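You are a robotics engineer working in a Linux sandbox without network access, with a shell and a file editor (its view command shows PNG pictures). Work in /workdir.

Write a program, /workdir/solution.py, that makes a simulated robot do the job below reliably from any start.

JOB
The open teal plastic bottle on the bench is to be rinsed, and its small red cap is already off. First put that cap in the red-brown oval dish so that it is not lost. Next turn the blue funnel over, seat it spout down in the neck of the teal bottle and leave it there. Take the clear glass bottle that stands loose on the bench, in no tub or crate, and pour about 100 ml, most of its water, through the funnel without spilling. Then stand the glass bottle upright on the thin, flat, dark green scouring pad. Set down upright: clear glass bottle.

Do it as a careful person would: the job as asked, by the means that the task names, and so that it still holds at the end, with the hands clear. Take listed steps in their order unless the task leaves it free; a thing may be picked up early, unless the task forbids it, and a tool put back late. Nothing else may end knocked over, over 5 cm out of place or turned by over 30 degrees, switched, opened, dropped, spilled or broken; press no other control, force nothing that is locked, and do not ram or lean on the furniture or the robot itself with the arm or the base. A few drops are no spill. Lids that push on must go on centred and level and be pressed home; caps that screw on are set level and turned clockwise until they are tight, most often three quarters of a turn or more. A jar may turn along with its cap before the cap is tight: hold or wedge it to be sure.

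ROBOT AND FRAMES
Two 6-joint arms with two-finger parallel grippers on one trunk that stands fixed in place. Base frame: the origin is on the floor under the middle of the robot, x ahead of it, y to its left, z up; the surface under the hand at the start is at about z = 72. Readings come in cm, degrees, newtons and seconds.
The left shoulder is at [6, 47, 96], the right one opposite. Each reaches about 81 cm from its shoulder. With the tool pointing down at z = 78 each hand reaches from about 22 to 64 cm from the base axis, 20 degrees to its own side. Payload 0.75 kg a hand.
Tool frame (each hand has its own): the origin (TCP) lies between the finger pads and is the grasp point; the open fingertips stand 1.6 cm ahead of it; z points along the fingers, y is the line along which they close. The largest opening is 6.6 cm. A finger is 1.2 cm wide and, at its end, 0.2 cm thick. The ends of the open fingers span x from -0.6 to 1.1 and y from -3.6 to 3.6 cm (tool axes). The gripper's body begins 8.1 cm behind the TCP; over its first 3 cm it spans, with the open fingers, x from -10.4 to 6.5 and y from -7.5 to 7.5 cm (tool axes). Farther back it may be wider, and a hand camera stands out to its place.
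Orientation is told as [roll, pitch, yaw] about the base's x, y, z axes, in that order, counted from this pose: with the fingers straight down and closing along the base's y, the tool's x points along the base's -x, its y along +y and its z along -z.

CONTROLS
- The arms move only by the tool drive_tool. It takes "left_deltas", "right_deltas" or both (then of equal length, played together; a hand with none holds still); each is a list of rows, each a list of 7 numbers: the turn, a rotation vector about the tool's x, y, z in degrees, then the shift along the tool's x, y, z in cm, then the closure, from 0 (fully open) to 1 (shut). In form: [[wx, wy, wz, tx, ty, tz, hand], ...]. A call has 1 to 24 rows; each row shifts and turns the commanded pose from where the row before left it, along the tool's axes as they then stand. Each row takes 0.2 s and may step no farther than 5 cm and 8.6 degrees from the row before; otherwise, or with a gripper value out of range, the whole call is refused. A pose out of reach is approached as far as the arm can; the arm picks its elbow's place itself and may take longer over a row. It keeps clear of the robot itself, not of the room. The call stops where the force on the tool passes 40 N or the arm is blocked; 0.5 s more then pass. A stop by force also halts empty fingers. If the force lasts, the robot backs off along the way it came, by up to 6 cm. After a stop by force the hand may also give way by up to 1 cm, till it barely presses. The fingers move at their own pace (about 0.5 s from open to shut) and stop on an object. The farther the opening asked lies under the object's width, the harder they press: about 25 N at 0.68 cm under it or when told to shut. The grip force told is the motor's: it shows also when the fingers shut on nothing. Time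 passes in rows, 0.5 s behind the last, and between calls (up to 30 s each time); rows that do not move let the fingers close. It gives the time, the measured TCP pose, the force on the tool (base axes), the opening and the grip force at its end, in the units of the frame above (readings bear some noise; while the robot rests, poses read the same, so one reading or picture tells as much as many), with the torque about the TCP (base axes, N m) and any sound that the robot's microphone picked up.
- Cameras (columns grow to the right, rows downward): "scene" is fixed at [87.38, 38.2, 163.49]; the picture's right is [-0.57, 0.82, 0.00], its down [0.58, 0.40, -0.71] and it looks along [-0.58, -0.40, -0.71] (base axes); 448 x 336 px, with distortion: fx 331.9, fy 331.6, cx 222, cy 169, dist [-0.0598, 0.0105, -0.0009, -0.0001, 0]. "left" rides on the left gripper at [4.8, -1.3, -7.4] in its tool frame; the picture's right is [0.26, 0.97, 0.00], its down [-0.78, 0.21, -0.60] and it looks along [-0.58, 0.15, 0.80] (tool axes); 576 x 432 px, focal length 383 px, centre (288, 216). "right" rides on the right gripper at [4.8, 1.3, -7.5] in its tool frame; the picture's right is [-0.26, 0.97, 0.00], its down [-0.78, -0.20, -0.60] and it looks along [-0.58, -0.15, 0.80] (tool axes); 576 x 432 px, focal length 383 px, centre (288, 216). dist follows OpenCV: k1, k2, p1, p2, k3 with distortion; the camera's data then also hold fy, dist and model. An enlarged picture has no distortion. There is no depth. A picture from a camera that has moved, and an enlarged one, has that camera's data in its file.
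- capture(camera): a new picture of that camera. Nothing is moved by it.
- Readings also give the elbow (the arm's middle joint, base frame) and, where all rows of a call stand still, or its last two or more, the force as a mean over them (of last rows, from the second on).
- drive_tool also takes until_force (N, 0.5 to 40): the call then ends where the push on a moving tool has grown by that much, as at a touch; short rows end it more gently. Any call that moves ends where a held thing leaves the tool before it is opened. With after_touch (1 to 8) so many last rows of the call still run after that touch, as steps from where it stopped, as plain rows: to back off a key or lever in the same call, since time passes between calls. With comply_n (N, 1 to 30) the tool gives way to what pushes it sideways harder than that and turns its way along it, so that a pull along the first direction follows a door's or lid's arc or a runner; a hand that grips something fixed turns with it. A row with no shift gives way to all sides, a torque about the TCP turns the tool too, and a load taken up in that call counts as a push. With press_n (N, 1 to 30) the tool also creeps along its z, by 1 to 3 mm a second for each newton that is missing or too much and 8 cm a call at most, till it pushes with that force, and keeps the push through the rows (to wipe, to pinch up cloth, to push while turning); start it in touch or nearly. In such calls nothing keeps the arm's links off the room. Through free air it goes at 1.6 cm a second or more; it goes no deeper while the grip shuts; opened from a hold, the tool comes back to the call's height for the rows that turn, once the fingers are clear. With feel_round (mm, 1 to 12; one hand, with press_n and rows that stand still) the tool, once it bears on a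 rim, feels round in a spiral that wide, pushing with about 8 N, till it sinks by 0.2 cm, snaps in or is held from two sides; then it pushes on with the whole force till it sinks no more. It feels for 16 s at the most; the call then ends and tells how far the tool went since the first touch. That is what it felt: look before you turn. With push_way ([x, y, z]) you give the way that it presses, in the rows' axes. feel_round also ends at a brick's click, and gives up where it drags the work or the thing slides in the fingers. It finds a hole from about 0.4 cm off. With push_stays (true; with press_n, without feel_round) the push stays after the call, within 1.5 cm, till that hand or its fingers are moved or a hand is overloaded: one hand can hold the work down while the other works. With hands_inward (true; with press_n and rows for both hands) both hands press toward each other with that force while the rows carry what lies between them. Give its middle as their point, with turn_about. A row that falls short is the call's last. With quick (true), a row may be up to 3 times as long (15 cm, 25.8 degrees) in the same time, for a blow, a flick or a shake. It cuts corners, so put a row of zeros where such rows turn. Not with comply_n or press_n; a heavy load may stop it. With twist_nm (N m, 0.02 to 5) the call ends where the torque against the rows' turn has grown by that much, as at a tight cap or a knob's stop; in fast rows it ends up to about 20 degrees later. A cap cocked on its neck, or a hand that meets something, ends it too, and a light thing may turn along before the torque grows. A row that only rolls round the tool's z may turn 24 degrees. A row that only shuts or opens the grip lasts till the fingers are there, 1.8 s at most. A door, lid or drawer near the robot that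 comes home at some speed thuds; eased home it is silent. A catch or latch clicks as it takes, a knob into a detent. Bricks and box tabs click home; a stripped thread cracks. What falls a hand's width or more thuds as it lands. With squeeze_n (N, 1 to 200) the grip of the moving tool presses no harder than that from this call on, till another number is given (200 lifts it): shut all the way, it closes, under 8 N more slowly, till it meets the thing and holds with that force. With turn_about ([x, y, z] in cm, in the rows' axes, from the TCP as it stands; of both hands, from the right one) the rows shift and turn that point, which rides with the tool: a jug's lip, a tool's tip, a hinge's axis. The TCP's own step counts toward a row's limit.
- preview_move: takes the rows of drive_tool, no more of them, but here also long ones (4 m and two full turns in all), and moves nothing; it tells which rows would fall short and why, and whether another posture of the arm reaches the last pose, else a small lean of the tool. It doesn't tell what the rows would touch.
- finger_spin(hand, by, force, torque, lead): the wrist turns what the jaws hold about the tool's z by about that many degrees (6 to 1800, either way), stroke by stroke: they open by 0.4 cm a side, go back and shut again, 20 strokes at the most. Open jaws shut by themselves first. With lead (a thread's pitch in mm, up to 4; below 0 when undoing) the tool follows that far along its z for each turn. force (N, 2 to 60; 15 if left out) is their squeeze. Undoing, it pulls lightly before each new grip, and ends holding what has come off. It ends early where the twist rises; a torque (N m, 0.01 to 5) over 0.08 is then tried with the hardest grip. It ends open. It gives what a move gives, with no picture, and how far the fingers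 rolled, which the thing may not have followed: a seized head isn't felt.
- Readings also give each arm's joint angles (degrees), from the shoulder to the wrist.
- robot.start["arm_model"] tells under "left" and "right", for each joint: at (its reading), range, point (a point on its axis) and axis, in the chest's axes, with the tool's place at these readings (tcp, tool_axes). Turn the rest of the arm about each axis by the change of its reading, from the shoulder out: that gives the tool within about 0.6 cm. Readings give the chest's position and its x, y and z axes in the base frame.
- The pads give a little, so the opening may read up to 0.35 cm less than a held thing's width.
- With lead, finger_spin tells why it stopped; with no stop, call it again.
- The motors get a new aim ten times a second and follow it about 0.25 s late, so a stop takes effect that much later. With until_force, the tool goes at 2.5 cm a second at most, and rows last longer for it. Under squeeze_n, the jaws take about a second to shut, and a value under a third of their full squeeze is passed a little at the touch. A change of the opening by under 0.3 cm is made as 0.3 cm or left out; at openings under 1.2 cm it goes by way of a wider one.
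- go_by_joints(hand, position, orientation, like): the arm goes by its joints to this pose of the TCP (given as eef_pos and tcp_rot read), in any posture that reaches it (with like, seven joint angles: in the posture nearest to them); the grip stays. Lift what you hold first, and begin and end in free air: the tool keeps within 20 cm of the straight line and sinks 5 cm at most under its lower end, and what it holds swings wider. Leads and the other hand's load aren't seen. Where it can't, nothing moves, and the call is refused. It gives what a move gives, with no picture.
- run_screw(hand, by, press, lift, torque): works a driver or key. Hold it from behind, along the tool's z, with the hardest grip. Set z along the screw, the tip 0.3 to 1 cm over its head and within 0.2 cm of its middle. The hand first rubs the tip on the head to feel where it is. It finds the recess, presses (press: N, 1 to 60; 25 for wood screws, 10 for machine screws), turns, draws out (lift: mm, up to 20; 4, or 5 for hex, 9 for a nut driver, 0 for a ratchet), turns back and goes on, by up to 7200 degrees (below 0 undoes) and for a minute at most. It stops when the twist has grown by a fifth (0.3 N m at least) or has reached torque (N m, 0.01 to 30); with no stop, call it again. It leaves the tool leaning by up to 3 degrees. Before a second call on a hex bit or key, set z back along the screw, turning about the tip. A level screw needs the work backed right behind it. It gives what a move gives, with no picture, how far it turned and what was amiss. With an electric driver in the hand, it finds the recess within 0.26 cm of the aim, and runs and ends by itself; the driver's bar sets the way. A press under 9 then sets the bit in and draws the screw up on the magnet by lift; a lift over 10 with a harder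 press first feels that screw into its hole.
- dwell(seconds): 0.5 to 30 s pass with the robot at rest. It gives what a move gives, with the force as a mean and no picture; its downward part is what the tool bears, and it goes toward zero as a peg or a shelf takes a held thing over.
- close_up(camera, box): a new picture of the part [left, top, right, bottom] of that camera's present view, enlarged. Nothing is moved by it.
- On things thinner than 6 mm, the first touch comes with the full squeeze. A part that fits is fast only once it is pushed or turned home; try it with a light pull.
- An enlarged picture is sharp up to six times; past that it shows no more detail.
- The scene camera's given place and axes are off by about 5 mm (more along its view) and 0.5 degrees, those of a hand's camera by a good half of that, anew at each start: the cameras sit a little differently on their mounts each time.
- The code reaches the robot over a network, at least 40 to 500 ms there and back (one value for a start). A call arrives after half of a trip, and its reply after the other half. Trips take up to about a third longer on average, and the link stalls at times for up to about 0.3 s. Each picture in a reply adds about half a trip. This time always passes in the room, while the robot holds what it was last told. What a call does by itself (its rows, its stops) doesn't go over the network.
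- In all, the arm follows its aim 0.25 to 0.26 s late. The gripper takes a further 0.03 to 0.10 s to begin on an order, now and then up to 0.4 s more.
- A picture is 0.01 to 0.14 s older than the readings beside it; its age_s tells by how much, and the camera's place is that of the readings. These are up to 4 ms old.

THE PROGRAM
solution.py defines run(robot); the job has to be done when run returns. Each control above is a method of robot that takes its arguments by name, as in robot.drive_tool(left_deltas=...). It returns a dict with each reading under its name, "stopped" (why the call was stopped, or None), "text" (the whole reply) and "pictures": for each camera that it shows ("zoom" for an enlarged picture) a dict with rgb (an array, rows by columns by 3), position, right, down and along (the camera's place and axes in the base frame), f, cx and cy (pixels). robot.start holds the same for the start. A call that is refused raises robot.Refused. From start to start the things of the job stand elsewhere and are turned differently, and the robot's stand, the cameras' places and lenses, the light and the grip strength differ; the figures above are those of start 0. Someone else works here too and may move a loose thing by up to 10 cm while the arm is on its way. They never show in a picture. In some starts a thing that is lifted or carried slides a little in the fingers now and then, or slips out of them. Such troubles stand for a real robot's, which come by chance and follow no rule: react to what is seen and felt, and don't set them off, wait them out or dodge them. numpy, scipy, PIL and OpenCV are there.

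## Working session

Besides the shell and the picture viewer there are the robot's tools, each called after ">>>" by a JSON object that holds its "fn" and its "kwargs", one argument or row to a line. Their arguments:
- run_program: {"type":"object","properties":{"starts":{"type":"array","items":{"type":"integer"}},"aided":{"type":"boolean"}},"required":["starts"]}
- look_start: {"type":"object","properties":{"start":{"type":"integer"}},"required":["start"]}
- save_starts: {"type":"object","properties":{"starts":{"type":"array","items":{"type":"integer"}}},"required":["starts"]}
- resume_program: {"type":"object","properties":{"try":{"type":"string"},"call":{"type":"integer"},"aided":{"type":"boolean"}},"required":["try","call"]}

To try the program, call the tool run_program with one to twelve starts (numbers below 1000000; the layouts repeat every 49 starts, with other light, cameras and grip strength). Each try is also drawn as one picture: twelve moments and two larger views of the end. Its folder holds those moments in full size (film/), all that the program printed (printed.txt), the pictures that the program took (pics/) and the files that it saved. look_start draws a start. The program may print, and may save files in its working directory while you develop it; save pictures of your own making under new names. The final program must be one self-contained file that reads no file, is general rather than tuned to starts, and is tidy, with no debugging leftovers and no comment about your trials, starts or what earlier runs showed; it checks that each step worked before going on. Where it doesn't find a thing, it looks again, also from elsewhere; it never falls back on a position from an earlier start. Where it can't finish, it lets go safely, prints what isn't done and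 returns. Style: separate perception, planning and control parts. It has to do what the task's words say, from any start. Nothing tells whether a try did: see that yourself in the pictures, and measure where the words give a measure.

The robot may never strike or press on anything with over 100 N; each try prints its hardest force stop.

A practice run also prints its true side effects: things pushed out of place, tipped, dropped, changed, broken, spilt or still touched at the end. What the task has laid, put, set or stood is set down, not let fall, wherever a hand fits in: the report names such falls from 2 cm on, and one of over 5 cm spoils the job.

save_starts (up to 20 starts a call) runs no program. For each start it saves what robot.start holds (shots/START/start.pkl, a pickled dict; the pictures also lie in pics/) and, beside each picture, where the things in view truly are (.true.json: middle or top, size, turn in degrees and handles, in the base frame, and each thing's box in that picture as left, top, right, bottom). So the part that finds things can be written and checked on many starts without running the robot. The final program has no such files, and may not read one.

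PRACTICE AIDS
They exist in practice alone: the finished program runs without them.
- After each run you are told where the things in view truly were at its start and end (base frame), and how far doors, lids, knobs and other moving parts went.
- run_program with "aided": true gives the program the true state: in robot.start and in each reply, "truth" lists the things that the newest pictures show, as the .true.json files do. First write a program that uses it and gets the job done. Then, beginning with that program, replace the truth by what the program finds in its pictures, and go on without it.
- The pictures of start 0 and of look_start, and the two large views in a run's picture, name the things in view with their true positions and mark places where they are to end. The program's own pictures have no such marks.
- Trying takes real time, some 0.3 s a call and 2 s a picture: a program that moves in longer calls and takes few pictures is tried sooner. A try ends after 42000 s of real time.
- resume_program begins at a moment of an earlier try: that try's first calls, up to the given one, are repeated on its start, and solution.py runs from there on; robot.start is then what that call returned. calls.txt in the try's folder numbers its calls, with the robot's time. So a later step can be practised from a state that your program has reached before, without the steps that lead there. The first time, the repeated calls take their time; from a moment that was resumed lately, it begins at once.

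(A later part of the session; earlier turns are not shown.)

```bash
cd /workdir && cat src/water.py src/plan.py src/arm.py
```

```text
GLASS_INSIDE = np.array([(0.7, 2.5), (10.5, 2.5), (12, 2.2), (13.2, 1.3), (14.5, 1.9), (16, 1.8), (18, 1.5), (20, 1.1), (21, 0.8), (22.8, 0.8)])


def water_volume(up, level):
    """Millilitres in the glass bottle below the plane up . p = level, which is given in the bottle's frame."""
    z, dz = np.linspace(*GLASS_INSIDE[[0, -1], 0], 400, retstep=True)
    r = np.interp(z, *GLASS_INSIDE.T)
    a = np.arccos(np.clip((up[2] * z - level) / (r * max(np.hypot(*up[:2]), 0.02)), -1, 1))
    return dz * np.sum(r * r * (a - np.sin(a) * np.cos(a)))


def water_surface(view, T):
    """The water's surface in the frame of the glass bottle at T, as (up, level), or None.

    It is read on the near wall above the label, which looks browner where it is dry."""
    x, y, _ = apply(inverse(T), view.eye)
    step, radius = 0.03, GLASS_INSIDE[0, 1]
    z, angle = np.meshgrid(np.arange(6.85, 10.8, step), np.arctan2(y, x) + np.arange(-1.0, 1.0, step / radius), indexing="ij")
    wall = np.stack([radius * np.cos(angle), radius * np.sin(angle), z], -1)
    tangent = np.stack([-np.sin(angle), np.cos(angle), 0 * z], -1)
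    rgb = view.sample(view.smooth, apply(T, wall)) + 4
    along, around = np.gradient(cv2.GaussianBlur(np.log(rgb[..., 0] / rgb[..., 2]), (0, 0), 1.5), step)
    clearest, surface = 0.25, None
    for tilt in range(-7, 8):
        up = turn([x, y, 0], tilt) @ T[2, :3]
        slope = np.hypot(tangent @ up, up[2])
        rise = np.clip(along * up[2] + around * (tangent @ up), -slope, slope)
        bins = np.round((wall @ up + 10) / step).astype(int).ravel()
        rises, lengths = (gaussian_filter1d(np.bincount(bins, a.ravel()), 1.0) for a in (rise, slope))
        clarity = rises / (lengths + 40)
        if clarity.max() > clearest:
            clearest, surface = clarity.max(), (up, clarity.argmax() * step - 10)
    return surface
TALL = BENCH + 32.0  # no other gear on the bench stands higher
STAND = np.array([17.0, 83.0])  # front and top of the robot's own stand
HAND_BALLS = np.array([(0, 0, -10.5, 3.0), (0, 4.8, -9.8, 2.7), (0, -4.8, -9.8, 2.7), (4.4, 0, -8.6, 2.2),
                       (-4.5, 0, -10.8, 2.5), (-8.2, 0, -10.4, 2.6), (0, 0, -14.5, 3.6), (0, 0, -19, 3.8)])
FINGER_BALLS = np.array([(0.4, 0.1, 0.6, 0.9), (0.5, 0.7, -2.2, 1.5), (0.6, 1.2, -5.5, 2.1)])


def moved_balls(T, balls):
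    return np.c_[apply(T, balls[:, :3]), balls[:, 3]]


def shifted(T, by):
    return pose(T[:3, :3], T[:3, 3] + by)


def turn_onto(a, b):
    """The least turn that takes direction a to direction b."""
    return turn(np.cross(a, b), np.degrees(np.arccos(np.clip(unit(a) @ unit(b), -1, 1))))


def lean(T):
    return np.degrees(np.arccos(np.clip(T[2, 2], -1, 1)))


class Room:
    """Where the things are believed to be, and which parts of the bench are taken by other gear."""

    STEP = 2.0
    CELLS = bench_grid((0, 110), (-90, 90), STEP)

    def __init__(self):
        self.poses, self.doubts = {}, {}
        self.riders = {}  # for a thing: the thing that sits on it, and its pose there
        self.set_clutter(np.ones(self.CELLS.shape[:2], np.uint8))

    def set_clutter(self, taken):
        self.free = np.minimum(cv2.distanceTransform(1 - taken, cv2.DIST_L2, 5), 50) * self.STEP

    def put(self, thing, T, doubt):
        self.poses[thing], self.doubts[thing] = T, doubt
        if thing in self.riders:
            rider, seat = self.riders[thing]
            self.put(rider, T @ seat, doubt)

    def place(self, thing):
        return self.poses[thing][:3, 3]

    def note(self, thing, seen):
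        """Take a sighting of a thing on the bench into account; True if the thing has been moved."""
        T = pose(turn_onto(seen.T[:3, 2], UP) @ seen.T[:3, :3], [*seen.T[:2, 3], BENCH])
        moved = thing in self.poses and distance(T, self.poses[thing])[0] > 1.6 * (seen.doubt + self.doubts[thing])
        if moved or seen.doubt <= self.doubts.get(thing, np.inf):
            self.put(thing, T, seen.doubt)
        return moved

    def balls(self, skip=()):
        return np.vstack([np.zeros((0, 4))] + [moved_balls(T, t.balls) for t, T in self.poses.items() if t not in skip])

    def clutter_gap(self, points):
        index = np.moveaxis((points[..., :2] - self.CELLS[0, 0, :2]) / self.STEP, -1, 0)
        return np.hypot(map_coordinates(self.free, index, order=1, mode="nearest"), np.maximum(points[..., 2] - TALL, 0))


def arm_balls(arm, q, loaded=True):
    """Balls round the arm, its hand and its load, for a table of joint angles: centres and radii."""
    fingers = FINGER_BALLS + [0, arm.gap / 2, 0, 0]
    balls = [HAND_BALLS, fingers, fingers * [1, -1, 1, 1]]
    if loaded and arm.load:
        balls.append(moved_balls(arm.hold, arm.load.balls))
    balls = np.vstack(balls)
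    elbow, wrist, tcp, R = arm.kin.frames(q)
    links = [elbow + share * (wrist - elbow) for share in np.linspace(0, 0.84, 6)]
    centres = np.concatenate([np.stack(links, 1), tcp[:, None] + balls[:, :3] @ np.swapaxes(R, 1, 2)], 1)
    return centres, np.r_[np.full(len(links), 4.0), balls[:, 3]]


class Planner:
    """Chooses postures and paths for one arm among the things, the clutter and the other arm."""

    WANTED = np.array([4.0, 4.0, 2.0, 3.0, 7.0])  # cm from: things, other arm, bench, stand, clutter
    NEEDED = np.array([0.2, 1.0, -1.0, 0.0, -1.0])

    def __init__(self, arm, other, room):
        self.arm, self.other, self.room, self.kin = arm, other, room, arm.kin

    def _other_balls(self, loaded=True):
        centres, radii = arm_balls(self.other, self.other.q[None], loaded)
        return np.c_[centres[0], radii]

    def gaps(self, q, skip=()):
        """The least clearance from each kind of obstacle over a table of joint angles."""
        centres, radii = arm_balls(self.arm, np.atleast_2d(q))
        x, z = centres[..., 0], centres[..., 2]
        found = []
        for balls in (self.room.balls((*skip, self.arm.load, self.other.load)), self._other_balls()):
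            apart = cdist(centres.reshape(-1, 3), balls[:, :3]) - balls[:, 3]
            found.append(apart.min(1, initial=50.0).reshape(x.shape))
        found += [z - BENCH, np.hypot(np.maximum(x - STAND[0], 0), np.maximum(z - STAND[1], 0)), self.room.clutter_gap(centres)]
        return np.array([(gap - radii).min() for gap in found])

    def hidden(self, eye, points, skip):
        """The share of the points that things or the other arm hide from an eye."""
        balls = np.vstack([self.room.balls((*skip, self.other.load)), self._other_balls(False)])
        ways = points - eye
        along = np.clip((balls[:, :3] - eye) @ ways.T / np.sum(ways ** 2, 1), 0, 0.9)
        miss = np.linalg.norm(eye + along[..., None] * ways - balls[:, None, :3], axis=-1)
        return np.mean(np.any(miss < balls[:, 3:], 0))

    def _joint_line(self, first, poses):
        line = [first]
        for T in poses:
            q = self.kin.nearest(T, line[-1])
            if q is None or np.abs(q - line[-1]).max() > 22:
                return None
            line.append(q)
        return np.array(line)

    def _strain(self, line, fine):
        """A cost for postures near a joint's limit, near full stretch or, for fine work, with a straight wrist."""
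        room = np.minimum(line - self.kin.limits[:, 0], self.kin.limits[:, 1] - line).min()
        return (3 * ramp(room, 15, 3) ** 2 + 3 * ramp(line[:, 2].min(), 55, 28) ** 2
                + fine * 5 * ramp(np.abs(line[:, 4]).min(), 28, 5) ** 2)

    def lines(self, options, skip=(), fine=True):
        """For options (cost, key poses, label): the feasible ones as (cost, joint line, label), best first."""
        found = []
        for cost, keys, label in options:
            starts = self.kin.solutions(keys[0])
            if not starts or not self.kin.solutions(keys[-1]):
                continue
            poses = [T for a, b in zip(keys, keys[1:]) for T in straight(a, b, 2.0)]
            for line in filter(lambda line: line is not None, (self._joint_line(q, poses) for q in starts)):
                gaps = self.gaps(line, skip)
                if np.all(gaps > self.NEEDED):
                    crowding = 10 * np.sum(ramp(gaps, self.WANTED, self.NEEDED) ** 2)
                    travel = np.abs(line[0] - self.arm.q).sum() / 200
                    found.append((cost + crowding + travel + self._strain(line, fine), line, label))
        return sorted(found, key=lambda a: a[0])

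    def _raised(self, q):
        """Postures above and drawn back from this one."""
        T = self.kin.forward(q)
        back = unit((self.kin.shoulder - T[:3, 3]) * [1, 1, 0])
        ways = [rise * UP + pull * back for rise in (6, 12, 20, 28, 36) for pull in (0, 10)]
        return [q] + [a for a in (self.kin.nearest(shifted(T, way), q) for way in ways) if a is not None]

    def _leg(self, a, b, least, upright):
        q = np.linspace(a, b, 3 + int(np.abs(b - a).max() / 2.5))
        if upright and (self.kin.frames(q)[3] @ self.arm.hold[:3, 2])[:, 2].min() < np.cos(np.radians(upright)):
            return False
        return np.all(self.gaps(q) >= least)

    def route(self, goal, upright=None):
        """Joint waypoints to a posture, or None. `upright` is how far the load may lean on the way."""
        start = self.arm.q
        at_start, at_goal = (np.minimum(self.gaps(q) - 0.4, self.WANTED) for q in (start, goal))
        outs = [q for q in self._raised(start) if self._leg(start, q, at_start, upright)]
        ins = [q for q in self._raised(goal) if self._leg(q, goal, at_goal, upright)]
        paths = [np.array([start, a, b, goal]) for a in outs for b in ins]
        paths.sort(key=lambda path: np.linalg.norm(np.diff(path, axis=0) * [1, 1, 1, 0.4, 0.4, 0.2], axis=1).sum())
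        for least in (self.WANTED, np.minimum(at_start, at_goal)):
            for path in paths:
                if self._leg(path[1], path[2], least, upright):
                    return path[1:]
        return None

    def choose(self, options, skip=(), fine=True, upright=None):
        """The best option that can be reached from here: the way to its first pose, and its label."""
        for _, line, label in self.lines(options, skip, fine)[:8]:
            path = self.route(line[0], upright)
            if path is not None:
                return path, label
        return None, None

    def viewpoints(self, points, ranges, dips, skip=()):
        """Options that aim the hand's camera at the middle of some points."""
        past_fingers = unit([0, -0.38 if self.arm.load else -0.22, 1])
        for azimuth, dip, away in product(range(-120, 121, 15), dips, ranges):
            R = tool_axes(azimuth, dip)
            T = pose(R, np.mean(points, 0) - R @ apply(self.arm.mount, away * past_fingers))
            if self.kin.solutions(T):
                blocked = self.hidden(apply(T, self.arm.mount[:3, 3]), np.array(points), skip)
                yield 15 * blocked + abs(away - ranges[0]) / 5 + abs(dip - dips[0]) / 15, [T], T
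class Stopped(Exception):
    """A move was cut short."""


class Dropped(Exception):
    """The thing in the hand is gone."""


class Arm:
    """One arm: follows paths by rows, and trims out the sag and stiction that its readings show."""

    PLAY = np.array([0.12, 0.8, 0.35, 0.1, 0.2, 0.1])  # degrees by which friction holds a joint off its aim
    OPENING = 6.6

    def __init__(self, robot, side):
        self.robot, self.side = robot, side
        self.kin = Kinematics(robot.start["arm_model"][side], np.array(robot.start["chest position"]))
        self._read(robot.start)
        self.mount = inverse(self.pose) @ View(robot.start["pictures"][side]).frame
        self.command, self.closure = self.pose.copy(), 0.0
        self.sag = np.zeros(6)
        self.load, self.hold, self.width = None, None, 0.0  # the thing in the hand, its pose in the tool's frame, and the gap on it

    def _read(self, reply):
        self.pose = pose_from_reading(reply[self.side + "_eef_pos"], reply[self.side + "_tcp_rot"])
        self.q = np.array(reply[self.side + "_joint angles"])[Kinematics.JOINTS]
        self.gap = reply[self.side + "_finger_gap"]
        self.time = reply["time"]

    def _aim(self):
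        q = self.kin.nearest(self.command, self.q, margin=-20.0)
        return self.q if q is None or np.abs(q - self.q).max() > 12 else q

    def _drive(self, poses, closures=None, **options):
        rows, before = [], self.command
        for k, T in enumerate(poses):
            step, before = inverse(before) @ T, T
            closure = self.closure if closures is None else closures[k]
            rows.append([float(a) for a in (*rotvec(step[:3, :3]), *step[:3, 3], closure)])
        for k in range(0, len(rows), 24):
            reply = self.robot.drive_tool(**{self.side + "_deltas": rows[k:k + 24]}, **options)
            self._read(reply)
            last = min(k + 24, len(rows)) - 1
            self.command, self.closure = poses[last], rows[last][6]
            if reply["stopped"]:
                self.command = self.pose.copy()
            if self.load and self.closure == 1.0 and self.gap < 0.5 * self.width:
                raise Dropped(f"the {self.load.name} slipped out of the hand")
            if reply["stopped"]:
                raise Stopped(reply["stopped"])
        lag = self.q - self._aim()
        self.sag = np.clip(self.sag, lag - self.PLAY, lag + self.PLAY)

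    def follow(self, path, speed=3.0, **options):
        """Run through joint waypoints, at most `speed` cm a row, with a soft start and end."""
        corners = np.vstack([self._aim(), path])
        fine = np.vstack([np.linspace(a, b, 2 + int(np.abs(b - a).max() / 0.5)) for a, b in zip(corners, corners[1:])])
        _, _, tcp, R = self.kin.frames(fine)
        shift = np.linalg.norm(np.diff(tcp, axis=0), axis=1)
        twist = np.degrees(np.linalg.norm(np.diff(R, axis=0), axis=(1, 2)) / np.sqrt(2))
        joint = np.abs(np.diff(fine, axis=0)).max(axis=1)
        run = np.r_[0, np.cumsum(np.maximum(np.maximum(shift, twist / 2.2), joint / 2.5) / speed + 1e-9)]
        count = int(np.ceil(run[-1]))
        pace = np.ones(count) if count < 3 else np.r_[0.3, 0.7, np.ones(count - 2), 0.7, 0.3]
        marks = np.cumsum(pace) / pace.sum() * run[-1]
        joints = np.stack([np.interp(marks, run, column) for column in fine.T], -1)
        self._drive([self.kin.forward(q) for q in joints], **options)

    def travel(self, path, speed=3.0):
        """Follow a planned path and make sure that the arm has ended in the planned posture."""
        self.follow(path, speed)
        if np.abs(self.q - path[-1]).max() > 25:
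            raise Stopped("the arm did not reach its posture")

    def _step(self, poses, speed, **options):
        path, q = [], self.q
        for T in poses:
            goal = self.kin.nearest(T, q, margin=0.0)
            if goal is None or np.abs(goal - q).max() > 60:
                raise Stopped("out of reach")
            need, q = goal - q, goal
            lead = np.where(np.abs(need) > 0.12, np.sign(need) * self.PLAY - self.sag, self._aim() - self.q)
            path.append(goal + np.clip(lead, -5, 5))
        was = self.q
        self.follow(path, speed, **options)
        went = self.q - was
        self.sag = np.where(went * np.sign(need) > 0.25, self.q - self._aim() + np.sign(went) * self.PLAY, self.sag)

    def glide(self, T, speed=1.5, within=0.2, stride=3.0, **options):
        """Go straight to T, by the readings and not just by the command."""
        poses = straight(self.pose, T, stride / 2)
        for k in range(0, len(poses), 2):
            self._step(poses[k:k + 2], speed, **options)
        for _ in range(4):
            shift, twist = distance(self.pose, T)
            if shift < within and twist < 7 * within:
                break
            self._step([T], speed, **options)

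    def shift(self, by, speed=1.5, within=1.0, **options):
        self.glide(shifted(self.pose, by), speed, within, **options)

    def lower(self, T, force):
        """Go down to T, or till the push has grown by `force`."""
        try:
            self._step(straight(self.pose, T, 1.0), 0.4, until_force=force)
        except Stopped:
            pass

    def set_opening(self, *widths, **options):
        closures = [float(np.clip(1 - width / self.OPENING, 0, 1)) for width in widths]
        self._drive([self.command] * len(widths), closures, **options)

    def wait(self, seconds):
        self._drive([self.command] * max(1, round(seconds / 0.2)))
```

```bash
cd /workdir && cat src/job.py
```

```text
class Failed(Exception):
    """A step that cannot be done."""


class Missed(Exception):
    """A step that did not come off and may be tried again."""


class Job:
    REACH = bench_grid((17, 75), (-52, 52), 1.0).reshape(-1, 3)
    LOOKOUTS = {"left": [(40, 20), (48, 5), (32, 30), (55, 28), (32, 0)], "right": [(44, -20), (52, -6), (34, -32), (58, -28), (32, -8)]}
    TIP, NECK, LIP, FOOT = np.array([(0, 0, FUNNEL.height), (0, 0, BOTTLE.height), (0, 0.8, GLASS.height), (0, 0, 0)])
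    SEAT = pose(about_y(180.0), [0, 0, 33.25])
    TO_POUR = 100.0

    def __init__(self, robot):
        self.robot, self.room = robot, Room()
        self.left, self.right = Arm(robot, "left"), Arm(robot, "right")
        self.planner = {self.left: Planner(self.left, self.right, self.room), self.right: Planner(self.right, self.left, self.room)}
        self.scene = View(robot.start["pictures"]["scene"])
        self.standing = list(THINGS)
        self.water_at_start = None

    # Looking

    def hand_view(self, arm, past_load=False):
        picture = self.robot.capture(camera=arm.side)["pictures"][arm.side]
        screens = [apply(arm.pose, body) for body in finger_bodies(arm.gap)]
        if past_load and arm.load:
            screens += [apply(arm.pose @ arm.hold, body) for body in arm.load.patches[0].bodies]
        return View(picture, arm, screens)

    def scene_view(self):
        return View(self.robot.capture(camera="scene")["pictures"]["scene"])

    def scene_close_up(self, point, half):
        u, v = self.scene.project(point)
        high = np.clip(half * self.scene.f / np.linalg.norm(point - self.scene.eye), 30, self.scene.height / 2)
        wide = high * self.scene.width / self.scene.height
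        u, v = np.clip(u, wide, self.scene.width - wide), np.clip(v, high, self.scene.height - high)
        box = [int(a) for a in (u - wide, v - high, u + wide, v + high)]
        return View(self.robot.close_up(camera="scene", box=box)["pictures"]["zoom"])

    def take_in(self, view):
        """Update the room from a view; returns the sightings."""
        found = {}
        for thing in self.standing:
            places = self.REACH
            if thing in self.room.poses:
                places = places[np.linalg.norm(places - self.room.place(thing), axis=1) < 15]
            seen = spot(view, thing, places)
            if seen:
                found[thing] = seen
                self.room.note(thing, seen)
                for body in thing.patches[0].bodies:
                    view.screen(apply(seen.T, body), 1)
        return found

    def aim(self, arm, points, ranges, dips, skip=(), avoid=()):
        """Bring a hand's camera to a view of some points, from elsewhere than the poses to avoid."""
        planner = self.planner[arm]
        options = [o for o in planner.viewpoints(points, ranges, dips, skip) if all(distance(o[2], T)[0] > 10 for T in avoid)]
        path, _ = planner.choose(options, fine=False)
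        if path is not None:
            arm.travel(path)
        return path is not None

    def look_out(self, arm, number):
        """Go to a high view of one part of the bench."""
        planner = self.planner[arm]
        point = np.array([*self.LOOKOUTS[arm.side][number], BENCH])
        options = planner.viewpoints([point], (56, 52, 62), (100, 90, 80))
        high = [(cost, keys, T) for cost, keys, T in options if T[2, 3] > TALL + 5]
        path, _ = planner.choose(high, fine=False)
        if path is not None:
            arm.travel(path)

    def survey(self):
        for arm in (self.left, self.right):
            self.look_out(arm, 0)
        views = [self.hand_view(self.left), self.hand_view(self.right), self.scene_view()]
        for view in views:
            self.take_in(view)
        for thing in THINGS:
            if thing not in self.room.poses:
                views += self.hunt(thing)
        self.room.set_clutter(find_clutter(views, Room.CELLS))

    def hunt(self, thing):
        """Search the whole bench for a thing with the free hands; returns the views taken."""
        self.room.poses.pop(thing, None)
        views = []
        for number, arm in product(range(5), (self.left, self.right)):
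            if arm.load is None:
                self.look_out(arm, number)
                views.append(self.hand_view(arm))
                if thing in self.take_in(views[-1]):
                    return views
        raise Failed(f"the {thing.name} cannot be found")

    def inspect(self, arm, thing):
        """Find a thing afresh from close by."""
        tried = []
        for attempt in range(5):
            if attempt == 3:
                self.hunt(thing)
            elif attempt:
                self.take_in(self.scene_view())
            T = self.room.poses[thing]
            points = apply(T, thing.patches[0].outline(np.eye(4), apply(inverse(T), arm.kin.shoulder), 12)[0])
            ranges = [thing.range + more + 8 * (attempt in (1, 2)) for more in (0, 6, 12)]
            if self.aim(arm, points, ranges, (75, 90, 60), [thing], tried):
                tried.append(arm.pose)
                seen = self.take_in(self.hand_view(arm, past_load=True)).get(thing)
                if seen:
                    self.room.doubts[thing] = max(self.room.doubts[thing], seen.doubt)
                    self.room.note(thing, seen)
                    return
        raise Failed(f"the {thing.name} cannot be made out")

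    def check_hold(self, arm):
        """See how the load lies in the fingers now; returns the view."""
        view = self.hand_view(arm)
        seen = track(view, arm.load, arm.pose @ arm.hold, 1.0)
        if seen:
            arm.hold = inverse(arm.pose) @ seen.T
        return view

    def relate(self, arm, observer, point, target, goal):
        """Measure from a point on the load to a goal on the target, and put the target there in the room.

        Returns the sightings of load and target, or None."""
        held, there = arm.pose @ arm.hold, self.room.poses[target]
        middle = (apply(held, [0, 0, 5]) + apply(there, goal)) / 2
        views = [self.hand_view(observer), self.scene_close_up(middle, 20)]
        found = offset_between(views, (arm.load, held, point), (target, there, goal), 4.5)
        if found is None:
            return None
        change = apply(held, point) + found[0] - apply(there, goal)
        base = next((thing for thing, (rider, _) in self.room.riders.items() if rider is target), target)
        self.room.put(base, shifted(self.room.poses[base], change), 1.5)
        return found[1:]

    def water(self):
        """The water's surface in the held glass bottle, or None."""
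        view = self.check_hold(self.right)
        return water_surface(view, self.right.pose @ self.right.hold)

    # Handling

    def rest(self, arm):
        """Take an empty hand out of the way, to its own side."""
        rests = [pose(tool_axes(0, 90), arm.kin.shoulder + [ahead, 0, 20]) for ahead in (24, 30)]
        path, _ = self.planner[arm].choose([(0, [T], T) for T in rests], fine=False)
        if path is not None:
            arm.travel(path)

    def close_in(self, arm, thing, grip, stations):
        """Approach in steps, each aimed by a new picture; returns the thing's pose, or None if it is lost."""
        T = self.room.poses[thing]
        for k, station in enumerate(stations):
            arm.glide(T @ shifted(grip, station), within=0.5 if k == 0 else 0.25)
            seen = track(self.hand_view(arm), thing, T, 1.0 if k else 3.0, tilt=2.0 if k else 4.0)
            if seen is None or distance(seen.T, T)[0] > 4:
                return None
            T = seen.T
        arm.glide(T @ shifted(grip, stations[-1]))
        arm.glide(T @ grip, speed=0.8, stride=1.6)
        return T

    def pick(self, arm, thing, grips, widths, squeeze, lift):
        """Take up a thing. A grip is (cost, tool's pose in the thing's frame, stations on the way in)."""
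        for _ in range(4):
            self.inspect(arm, thing)
            T = self.room.poses[thing]
            options = [(cost, [T @ shifted(grip, stations[0]), T @ grip, shifted(T @ grip, lift * UP)], (grip, stations))
                       for cost, grip, stations in grips]
            path, chosen = self.planner[arm].choose(options, [thing])
            if path is None:
                raise Failed(f"there is no way to take hold of the {thing.name}")
            arm.travel(path)
            outside = arm.pose
            T = self.close_in(arm, thing, *chosen)
            if T is not None:
                arm.set_opening(0, squeeze_n=squeeze)
                arm.wait(0.4)
                if widths[0] < arm.gap < widths[1]:
                    ahead = chosen[0][:3, 2]
                    hold = inverse(arm.pose) @ T @ pose(about_z(np.degrees(np.arctan2(ahead[1], ahead[0]))), np.zeros(3))
                    arm.load, arm.hold, arm.width = thing, hold, arm.gap
                    self.standing.remove(thing)
                    arm.shift(lift * UP, speed=0.6)
                    self.check_hold(arm)
                    return
                arm.set_opening(Arm.OPENING)
            arm.glide(outside, within=1.0)
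        raise Failed(f"the {thing.name} could not be picked up")

    def carry_to(self, arm, observer, point, target, goal, ways, skip, upright=None):
        """Carry the load to the start of the best way, and measure there how it lies to the target.

        A way is (cost, the load's key poses about the goal, label); the label is returned."""
        tried = []
        for attempt in range(4):
            place = apply(self.room.poses[target], goal)
            options = [(cost, [shifted(T, place) @ inverse(arm.hold) for T in keys], label) for cost, keys, label in ways]
            path, label = self.planner[arm].choose(options, skip, upright=upright)
            if path is None:
                raise Failed(f"there is no way to bring the {arm.load.name} to the {target.name}")
            arm.travel(path, 2.0)
            self.check_hold(arm)
            held = apply(arm.pose @ arm.hold, [0, 0, 5])
            points = np.linspace(held, place + 0.3 * (place - held), 5)
            away = 14 + np.linalg.norm(points[-1] - points[0])
            self.aim(observer, points, (away, away + 6, away + 12, away + 20), (65, 80, 50), [target], tried)
            tried.append(observer.pose)
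            if self.relate(arm, observer, point, target, goal):
                if np.linalg.norm(apply(self.room.poses[target], goal) - place) < 5:
                    return label
            else:
                self.take_in(self.hand_view(observer))
                self.take_in(self.scene_view())
        raise Failed(f"the {arm.load.name} cannot be lined up with the {target.name}")

    def let_go(self, arm, *widths):
        arm.set_opening(*widths)
        self.room.put(arm.load, arm.pose @ arm.hold, 1.0)
        arm.load = None

    def back_away(self, arm, by):
        arm.shift(-by * unit(arm.pose[:3, 2] * [1, 1, 0]), speed=1.0)

    # The steps

    def cap_into_dish(self):
        arm = self.left
        if arm.load is None:
            grips = [((90 - dip) / 30, pose(R, [0, 0, 2.3]), [-back * R[:, 2] for back in (10, 5)])
                     for azimuth, dip in product(range(-180, 180, 15), (90, 75, 60, 48)) for R in [tool_axes(azimuth, dip)]]
            self.inspect(arm, DISH)
            self.pick(arm, CAP, grips, (3.0, 3.9), 12, 6)
        rests = [pose(about_z(yaw), 0.9 * UP) @ inverse(arm.hold) for yaw in range(0, 360, 15)]
        place = self.room.place(DISH)
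        path, rest = self.planner[arm].choose([(0, [shifted(T, place + 10 * UP), shifted(T, place)], T) for T in rests], [DISH])
        if path is None:
            raise Failed("there is no way to bring the cap to the dish")
        arm.travel(path)
        dish = track(self.hand_view(arm, past_load=True), DISH, self.room.poses[DISH], 3.0)
        if dish is None or distance(dish.T, self.room.poses[DISH])[0] > 4:
            self.inspect(arm, DISH)
            raise Missed("the dish is not where it was")
        place = dish.T[:3, 3]
        arm.glide(shifted(rest, place + 3 * UP), within=0.4)
        arm.glide(shifted(rest, place), speed=0.8, within=0.4)
        self.let_go(arm, 4.2, 5.0)
        arm.shift(10 * UP)
        arm.set_opening(Arm.OPENING)
        print('cap in dish', cap_in_dish(self.hand_view(arm), dish.T))

    def seat_funnel(self):
        arm, observer = self.left, self.right
        if arm.load is None:
            grips = [(dip / 10, pose(R, [0, 0, 8.7]), [-back * R[:, 2] for back in (8, 4.5, 2)])
                     for azimuth, dip in product(range(-180, 180, 10), (6, 10)) for R in [tool_axes(azimuth, dip)]]
            self.pick(arm, FUNNEL, grips, (1.0, 2.4), 200, 8)
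        over = [pose(about_z(yaw) @ about_y(180.0), FUNNEL.height * UP) for yaw in range(0, 360, 8)]
        ways = [(0, [shifted(T, 7 * UP), shifted(T, -UP), shifted(T, -UP - 9 * T[:3, 0])], None) for T in over]
        self.carry_to(arm, observer, self.TIP, BOTTLE, self.NECK, ways, [BOTTLE])
        straighten = np.eye(3)
        for _ in range(5):
            tip, neck = apply(arm.pose @ arm.hold, self.TIP), apply(self.room.poses[BOTTLE], self.NECK)
            arm.glide(pose(straighten, neck + 2.7 * UP - straighten @ tip) @ arm.pose, speed=0.8, within=0.15)
            seen = self.relate(arm, observer, self.TIP, BOTTLE, self.NECK)
            if seen is None:
                raise Missed("the funnel's spout cannot be seen over the neck")
            straighten = turn_onto(-seen[0].T[:3, 2], seen[1].T[:3, 2])
            offset = apply(self.room.poses[BOTTLE], self.NECK) - apply(arm.pose @ arm.hold, self.TIP)
            print('offset', offset, lean(straighten))
            if np.hypot(*offset[:2]) < 0.35 and lean(straighten) < 5:
                break
        else:
            raise Missed("the funnel's spout is not over the neck")
        arm.glide(shifted(arm.pose, offset + 1.0 * UP), speed=0.5, within=0.3, stride=1.0)
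        arm.glide(shifted(arm.pose, -1.3 * UP), speed=0.5, within=1.0, stride=1.0)
        self.relate(arm, observer, self.TIP, BOTTLE, self.NECK)
        print('offset', apply(self.room.poses[BOTTLE], self.NECK) - apply(arm.pose @ arm.hold, self.TIP))
        self.let_go(arm, *np.arange(arm.gap + 0.4, 4.8, 0.35))
        arm.shift(-1.0 * UP, speed=0.5)
        arm.set_opening(*np.linspace(5.0, Arm.OPENING, 5))
        self.back_away(arm, 9)
        bottle = self.room.poses[BOTTLE]
        views = [self.hand_view(observer), self.scene_close_up(apply(bottle, self.NECK), 20)]
        found = offset_between(views, (FUNNEL, bottle @ self.SEAT, self.TIP), (BOTTLE, bottle, self.NECK), 4.5)
        print('seated', found and (found[0], found[1].T[:3, 2]))
        self.room.riders[BOTTLE] = FUNNEL, self.SEAT
        self.room.put(BOTTLE, bottle, 1.5)
        self.rest(arm)

    def tipped(self, yaw, tilt):
        """The glass bottle's pose about the middle of the funnel's rim, tipped to its left by `tilt` degrees."""
        R = about_z(yaw) @ turn([1, 0, 0], -tilt)
        if tilt < 70:
            grip = apply(self.tipped(yaw, 70), [0, 0, 8.5]) + 9 * ramp(tilt, 70, 0) * UP
            return pose(R, grip - R @ [0, 0, 8.5])
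        lip = about_z(yaw) @ [0, -1.0, np.interp(tilt, (70, 80, 90), (7.0, 4.8, 3.8))]
        return pose(R, lip - R @ self.LIP)

    def pour(self):
        arm, observer = self.right, self.left
        if arm.load is None:
            grips = [(abs(dip - 20) / 5, pose(R, [0, 0, 8.5] + 0.7 * ahead), [-back * ahead for back in (11, 7, 4.5)])
                     for azimuth, dip in product(range(-180, 180, 10), (20, 25))
                     for R, ahead in [(tool_axes(azimuth, dip), about_z(azimuth)[:, 0])]]
            self.pick(arm, GLASS, grips, (4.8, 6.0), 200, 8)
        print('upright', self.water() and water_volume(*self.water()))
        ways = [(0, [self.tipped(yaw, tilt) for tilt in (0, 35, 70, 85, 102)], yaw) for yaw in range(-90, 120, 10)]
        yaw = self.carry_to(arm, observer, self.LIP, FUNNEL, self.FOOT, ways, [], upright=30)

        def at(tilt):
            return shifted(self.tipped(yaw, tilt), self.room.place(FUNNEL)) @ inverse(arm.hold)

        for tilt in (25, 45, 60, 70, 78):
            arm.glide(at(tilt), within=0.5, stride=8)
            if tilt in (70, 78):
                self.relate(arm, observer, self.LIP, FUNNEL, self.FOOT)
                print('lip', apply(arm.pose @ arm.hold, self.LIP) - self.room.place(FUNNEL))
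            if tilt > 30:
                arm.wait(1.0)
                surface = self.water()
                print('water', tilt, surface, surface and water_volume(*surface))
            if tilt == 45:
                self.water_at_start = water_volume(*surface)
        left = water_volume(*surface)
        while tilt < 102:
            arm.glide(at(tilt), within=1.0)
            surface = self.water()
            before, left = left, water_volume(*surface)
            to_go = self.TO_POUR - (self.water_at_start - left)
            print(f'water t={arm.time:.1f} tilt {tilt:.1f} read {lean(arm.pose @ arm.hold):.1f} line {np.degrees(np.arccos(surface[0][2])):.1f}',
                  f'{surface[1] - 8.8 * surface[0][2]:.2f} left {left:.1f}')
            if to_go < before - left:
                break
            if before - left < np.clip(to_go / 4, 1.5, 8):
                tilt += 0.6 + 0.6 * ramp(to_go, 15, 50)
        for tilt in (tilt - 8, 80, 70):
            arm.glide(at(tilt), within=1.0, stride=8)
            arm.wait(1.0)
            surface = self.water()
            print('water', tilt, surface, surface and water_volume(*surface))
        for tilt in (35, 0):
            arm.glide(at(tilt), within=1.0, stride=8)

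    def stand_glass(self):
        arm, observer = self.right, self.left
        top = np.array([0, 0, PAD.height])
        rests = [pose(about_z(yaw), np.zeros(3)) for yaw in range(-180, 180, 10)]
        ways = [(0, [shifted(T, 8 * UP), T, shifted(T, -9 * T[:3, 0])], T) for T in rests]
        self.rest(observer)
        rest = self.carry_to(arm, observer, self.FOOT, PAD, top, ways, [PAD], upright=30)

        def at(height):
            return shifted(rest, apply(self.room.poses[PAD], top) + height * UP) @ inverse(arm.hold)

        arm.glide(at(3.0), within=0.4)
        self.relate(arm, observer, self.FOOT, PAD, top)
        print('foot', apply(arm.pose @ arm.hold, self.FOOT) - apply(self.room.poses[PAD], top))
        arm.glide(at(1.5), speed=0.6, within=0.4)
        arm.lower(at(-0.7), 8)
        print('foot', apply(arm.pose @ arm.hold, self.FOOT) - apply(self.room.poses[PAD], top))
        self.let_go(arm, 5.4, 5.8, 6.2, Arm.OPENING)
        self.back_away(arm, 9)
        track(self.hand_view(arm), GLASS, self.room.poses[GLASS], 2.0)
        self.rest(observer)
        self.rest(arm)


def run(robot):
    job = Job(robot)
    job.survey()
    for step in (job.cap_into_dish, job.seat_funnel, job.pour, job.stand_glass):
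        for _ in range(3):
            try:
                step()
                break
            except Missed as trouble:
                print(trouble)
```

```bash
cd /workdir && cat src/hook.py dev.py show.py t_ring.py t_water.py exp.sh src/e9.py; ls runs
```

```text
# ---- development hook (not in the final program)
import pickle as _pk, time as _tm
np.set_printoptions(precision=2, suppress=True, linewidth=200)
_LOG = []; _VIEWS = []; _ROBOT = [None]; _NAMES = {CAP: 'lid', DISH: 'soap dish', FUNNEL: 'funnel', BOTTLE: 'thick bleach bottle', GLASS: 'dirty bottle', PAD: 'scouring pad'}
_out = open('trace.txt', 'w')
_print = print
def print(*a): _print(*a, file=_out, flush=True)
class _Spy:
    def __init__(s, r): s.r = r; s.start = r.start; s.Refused = r.Refused; s.n = 0; s.t = 0; s.truth = r.start.get('truth')
    def __getattr__(s, name):
        def call(**k):
            rep = getattr(s.r, name)(**k); s.n += 1; s.t = rep.get('time', s.t)
            if rep.get('truth'): s.truth = rep['truth']
            if rep.get('stopped'): print('STOP', s.n, rep['stopped'])
            if 'sound' in rep and rep['sound']: print('SOUND', s.n, rep['sound'])
            return rep
        return call
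_vinit = View.__init__
def _init(self, picture, hand=None, screens=()):
    _vinit(self, picture, hand, screens); self.id = len(_VIEWS); r = _ROBOT[0]
    _VIEWS.append(dict(pic={k: (cv2.imencode('.png', np.ascontiguousarray(v, np.uint8))[1] if k == 'rgb' else v) for k, v in picture.items()}, cam=hand.side if hand else 'scene', screens=list(screens), call=r.n, truth=r.truth,
                       T=hand.pose.copy() if hand else None, gap=hand.gap if hand else None, hold=hand.hold if hand else None, seen=[]))
View.__init__ = _init
def _wrap(f):
    def g(view, thing, *a, **k):
        s = f(view, thing, *a, **k); V = _VIEWS[view.id]
        V['seen'].append((f.__name__, thing.name, None if s is None else s.T, None if s is None else s.support, a[0] if f.__name__ == 'track' else None))
        if s is not None:
            err = ''
            for t in V['truth'] or []:
                if t['name'] == _NAMES.get(thing) and f.__name__ == 'spot': err = f"err {s.T[:2, 3] - np.array(t['centre'][:2]) + (about_z(t['yaw'])[:2, 0] if thing is FUNNEL else 0)}"
            print(f"  v{view.id} c{V['call']} {V['cam']} {f.__name__} {thing.name}: {s.T[:3, 3]} ax {s.T[:3, 2]} sup {s.support:.2f} vis {s.in_view:.2f} {err}")
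        elif f.__name__ == 'track': print(f"  v{view.id} c{V['call']} {V['cam']} track {thing.name}: NONE")
        return s
    return g
spot = _wrap(spot); track = _wrap(track)
def _trace(cls, name):
    f = getattr(cls, name)
    def g(self, *a, **k):
        r = _ROBOT[0]; print(f'[{r.t:.0f}s c{r.n}] {name}', *[getattr(x, 'side', getattr(x, 'name', '')) for x in a]); return f(self, *a, **k)
    setattr(cls, name, g)
for _n in ('survey', 'hunt', 'inspect', 'pick', 'close_in', 'let_go', 'cap_into_dish', 'seat_funnel', 'pour', 'stand_glass', 'carry_to', 'rest', 'recover', 'give_up'):
    if hasattr(Job, _n): _trace(Job, _n)
_choose = Planner.choose
def _ch(self, options, skip=(), *a, **k):
    t = _tm.process_time(); p, l = _choose(self, options, skip, *a, **k)
    print('  plan', self.arm.side, None if p is None else (np.round(p[-1]), np.round(self.gaps(p[-1], skip), 1)), f'{_tm.process_time() - t:.1f}s'); return p, l
Planner.choose = _ch
_run = run; _JOB = []
_jinit = Job.__init__
def _ji(self, robot): _JOB.append(self); _jinit(self, robot)
Job.__init__ = _ji
def run(robot):
    _ROBOT[0] = _Spy(robot)
    try: _run(_ROBOT[0])
    finally:
        _pk.dump(dict(views=_VIEWS, free=_JOB[0].room.free, extra=_LOG), open('views.pkl', 'wb')); _out.close()
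import pickle,json,sys,glob,os
for _f in ('kin','cam','see','water','plan','arm'): exec(open(f'/workdir/src/{_f}.py').read())
from sheet import sheet
np.set_printoptions(precision=2,suppress=True,linewidth=170)
def rectify(v,base,z0,z1,half,ppc=40,axis=UP,grid=True):
    base=np.array(base,float); side=unit(np.cross(base-v.eye,axis))
    zs=np.arange(z1,z0,-1/ppc); ys=np.arange(-half,half,1/ppc)
    G=base+zs[:,None,None]*axis+ys[None,:,None]*side
    uv=v.project(G).astype(np.float32)
    im=cv2.remap(np.ascontiguousarray(v.rgb[...,::-1]),uv[...,0],uv[...,1],cv2.INTER_CUBIC)
    if grid:
        for z in range(int(np.ceil(z0)),int(z1)+1):
            r=int(round((z1-z)*ppc)); cv2.putText(im,str(z),(0,r+4),0,.4,(255,255,0),1)
            for y in range(-int(half),int(half)+1): cv2.circle(im,(int(round((y+half)*ppc)),r),1,(0,0,255) if y==0 else (255,255,0),-1)
    return im
def logview(l):
    return View(l['pic'],screens=[apply(l['T'],b) for b in finger_bodies(l['gap'])] if l['cam']!='scene' else ())
def overlay(v,items,scale=1,shade=True):
    im=np.ascontiguousarray(v.rgb[...,::-1]).copy()
    if shade:
        e=cv2.morphologyEx(v.open,cv2.MORPH_GRADIENT,np.ones((2,2),np.uint8))>0; im[e]=(255,0,255)
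    im=cv2.resize(im,None,fx=scale,fy=scale,interpolation=cv2.INTER_CUBIC)
    for thing,T in items:
        for p in thing.patches:
            for u in v.project(p.outline(T,v.eye,120)[0]):
                u=(u+0.5)*scale-0.5
                if abs(u).max()<5000: cv2.circle(im,(int(round(u[0]*16)),int(round(u[1]*16))),12,(0,255,255),-1,cv2.LINE_AA,4)
    return im
def load(run): return pickle.load(open(glob.glob(f'runs/{run}*')[0]+'/log.pkl','rb'))
def runpic(run,name):
    d=glob.glob(f'runs/{run}*')[0]; p=json.load(open(f'{d}/pics/{name}.json')); p['rgb']=cv2.imread(f'{d}/pics/{name}.png')[...,::-1]; return p
BYNAME={t.name:t for t in list(globals().values()) if isinstance(t,Thing)}
def views(run):
    D=pickle.load(open(glob.glob(f'runs/{run}*')[0]+'/views.pkl','rb'))
    for V in D['views']: V['pic']['rgb']=cv2.imdecode(V['pic']['rgb'],1)
    return D['views']
def mkview(V): return View(V['pic'],None if V['cam']=='scene' else V['cam'],V['screens'])
from dev import *
Vs=views(sys.argv[1]); sel=[int(a) for a in sys.argv[2].split(',')] if sys.argv[2]!='all' else list(range(3,len(Vs)))
cols=int(sys.argv[3]) if len(sys.argv)>3 else 3; sc=float(sys.argv[4]) if len(sys.argv)>4 else 0.9; plain=len(sys.argv)>5
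sheet([overlay(mkview(Vs[i]),[] if plain else [(BYNAME[n],T) for _,n,T,*_ in Vs[i]['seen'] if T is not None and n in BYNAME],shade=False) for i in sel],'tmp/a.png',cols,sc,[f"{i} {Vs[i]['cam']}" for i in sel])
from dev import *
Vs=views('018'); ims=[]
for i in (39,40,43,44,46,47):
    V=Vs[i]; v=mkview(V); T0=[s[4] for s in V['seen'] if s[1]=='glass bottle'][0]
    u=v.project(apply(T0,[0,0,20.85])).astype(int); 
    if not (0<u[0]<v.width and 0<u[1]<v.height): continue
    P=lambda a: cv2.resize(cv2.getRectSubPix(np.ascontiguousarray(a),(80,80),tuple(map(float,u))),None,fx=4,fy=4,interpolation=cv2.INTER_NEAREST)
    h,s,val=v.hsv
    ims+=[P(v.rgb[...,::-1]),cv2.applyColorMap(P(np.clip((wrap(h)+5)*5,0,255).astype(np.uint8)),cv2.COLORMAP_JET),cv2.applyColorMap(P(np.clip(s,0,255).astype(np.uint8)),cv2.COLORMAP_JET)]
    m=(abs(wrap(h)-17)<8)&(s>110); w=np.zeros_like(m); w[max(u[1]-25,0):u[1]+25,u[0]-25:u[0]+25]=1
    print(i,np.percentile(wrap(h)[m&w],[10,50,90]),np.percentile(s[m&w],[10,50,90]),np.percentile(val[m&w],[10,50,90]))
sheet(ims,'tmp/a.png',6,1)
from dev import *
V=views('018')[49]; H=V['hold']
s=track(mkview(V),GLASS,V['T']@H,1.0); H=inverse(V['T'])@s.T; print(apply(H,[0,0,8.5]),H[:3,2])
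for run in sys.argv[1:]:
    L=load(run); print(run); t0=L[0]['time']
    for l in L:
        v=logview(l); s=fit(v,GLASS,l['T']@H,(0.1,0.3,1.0),0.1); T=l['T']@H; h=inverse(l['T'])@s.T
        w=water_surface(v,T)
        if w is None: print('  ',l['tag'],'none'); continue
        up,lev=w; y=-(lev-8.8*up[2])/up[1]; p=np.array([-np.sqrt(6.25-min(y*y,6.2)),y,8.8]); p[1]=(lev-8.8*up[2]-p[0]*up[0])/up[1]
        u=T[2,:3]
        print(f"   t {l['time']-t0:5.1f} {l['tag']:5.0f} read {lean(T):5.1f} line {np.degrees(np.arccos(up[2])):5.1f} y {p[1]:5.2f} V {water_volume(*w):5.1f} Vread {water_volume(u,u@p):5.1f} head {u@p-u@[0,0.8,22.8]:5.2f}  ux {u[0]:.3f}",apply(h,[0,0,8.5]),f'{s.support:.2f}')
#!/bin/sh
cd /workdir; cat src/kin.py > solution.py; sed "s/PLANHERE/$2/" src/$1.py >> solution.py; python -m py_compile solution.py
import pickle
PLAN = PLANHERE
def run(robot):
    s = robot.start; LOG = []
    ahead = np.array([-np.sin(np.radians(20)), 0, np.cos(np.radians(20))]); axis = np.array([-np.cos(np.radians(20)), 0, -np.sin(np.radians(20))])
    state = {}
    def drive(rows):
        state['r'] = robot.drive_tool(right_deltas=[[float(a) for a in r] for r in rows])
    def snap(tag):
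        r = state['r']; p = robot.capture(camera='right'); T = pose_from_reading(r['right_eef_pos'], r['right_tcp_rot'])
        LOG.append(dict(tag=tag, cam='right', pic=p['pictures']['right'], T=T, gap=r['right_finger_gap'], time=r['time']))
    def rot(ax, a):
        n = max(1, int(np.ceil(abs(a) / 5))); return [[*(a / n * ax), 0, 0, 0, 1]] * n
    still = [[0] * 6 + [1]]
    drive([[0, 0, 0, *(-1.0 * ahead), 1]] * 13); drive(still * 5)
    drive(rot(-ahead, 7))
    for peak, hold in PLAN:
        drive(rot(-ahead, peak - 85) + still * hold + rot(-ahead, 76 - peak))
        drive(still * 4 + rot(-ahead, 9) + still * 3); snap(peak)
        for _ in range(2):
            drive(rot(axis, -12) + still * 3); snap(peak)
        drive(rot(axis, 24))
    pickle.dump(LOG, open('log.pkl', 'wb'))
002_start1
005_start0
006_start0
007_start16
008_start16
009_start16
010_start16
011_start0
011_start16
011_start5
012_start16
012_start5
013_start16
014_start16
015_start16
016_start16
017_start16
018_start16
019_start16
020_start16
021_start16
022_start16
023_start16
024_start16
025_start16
```

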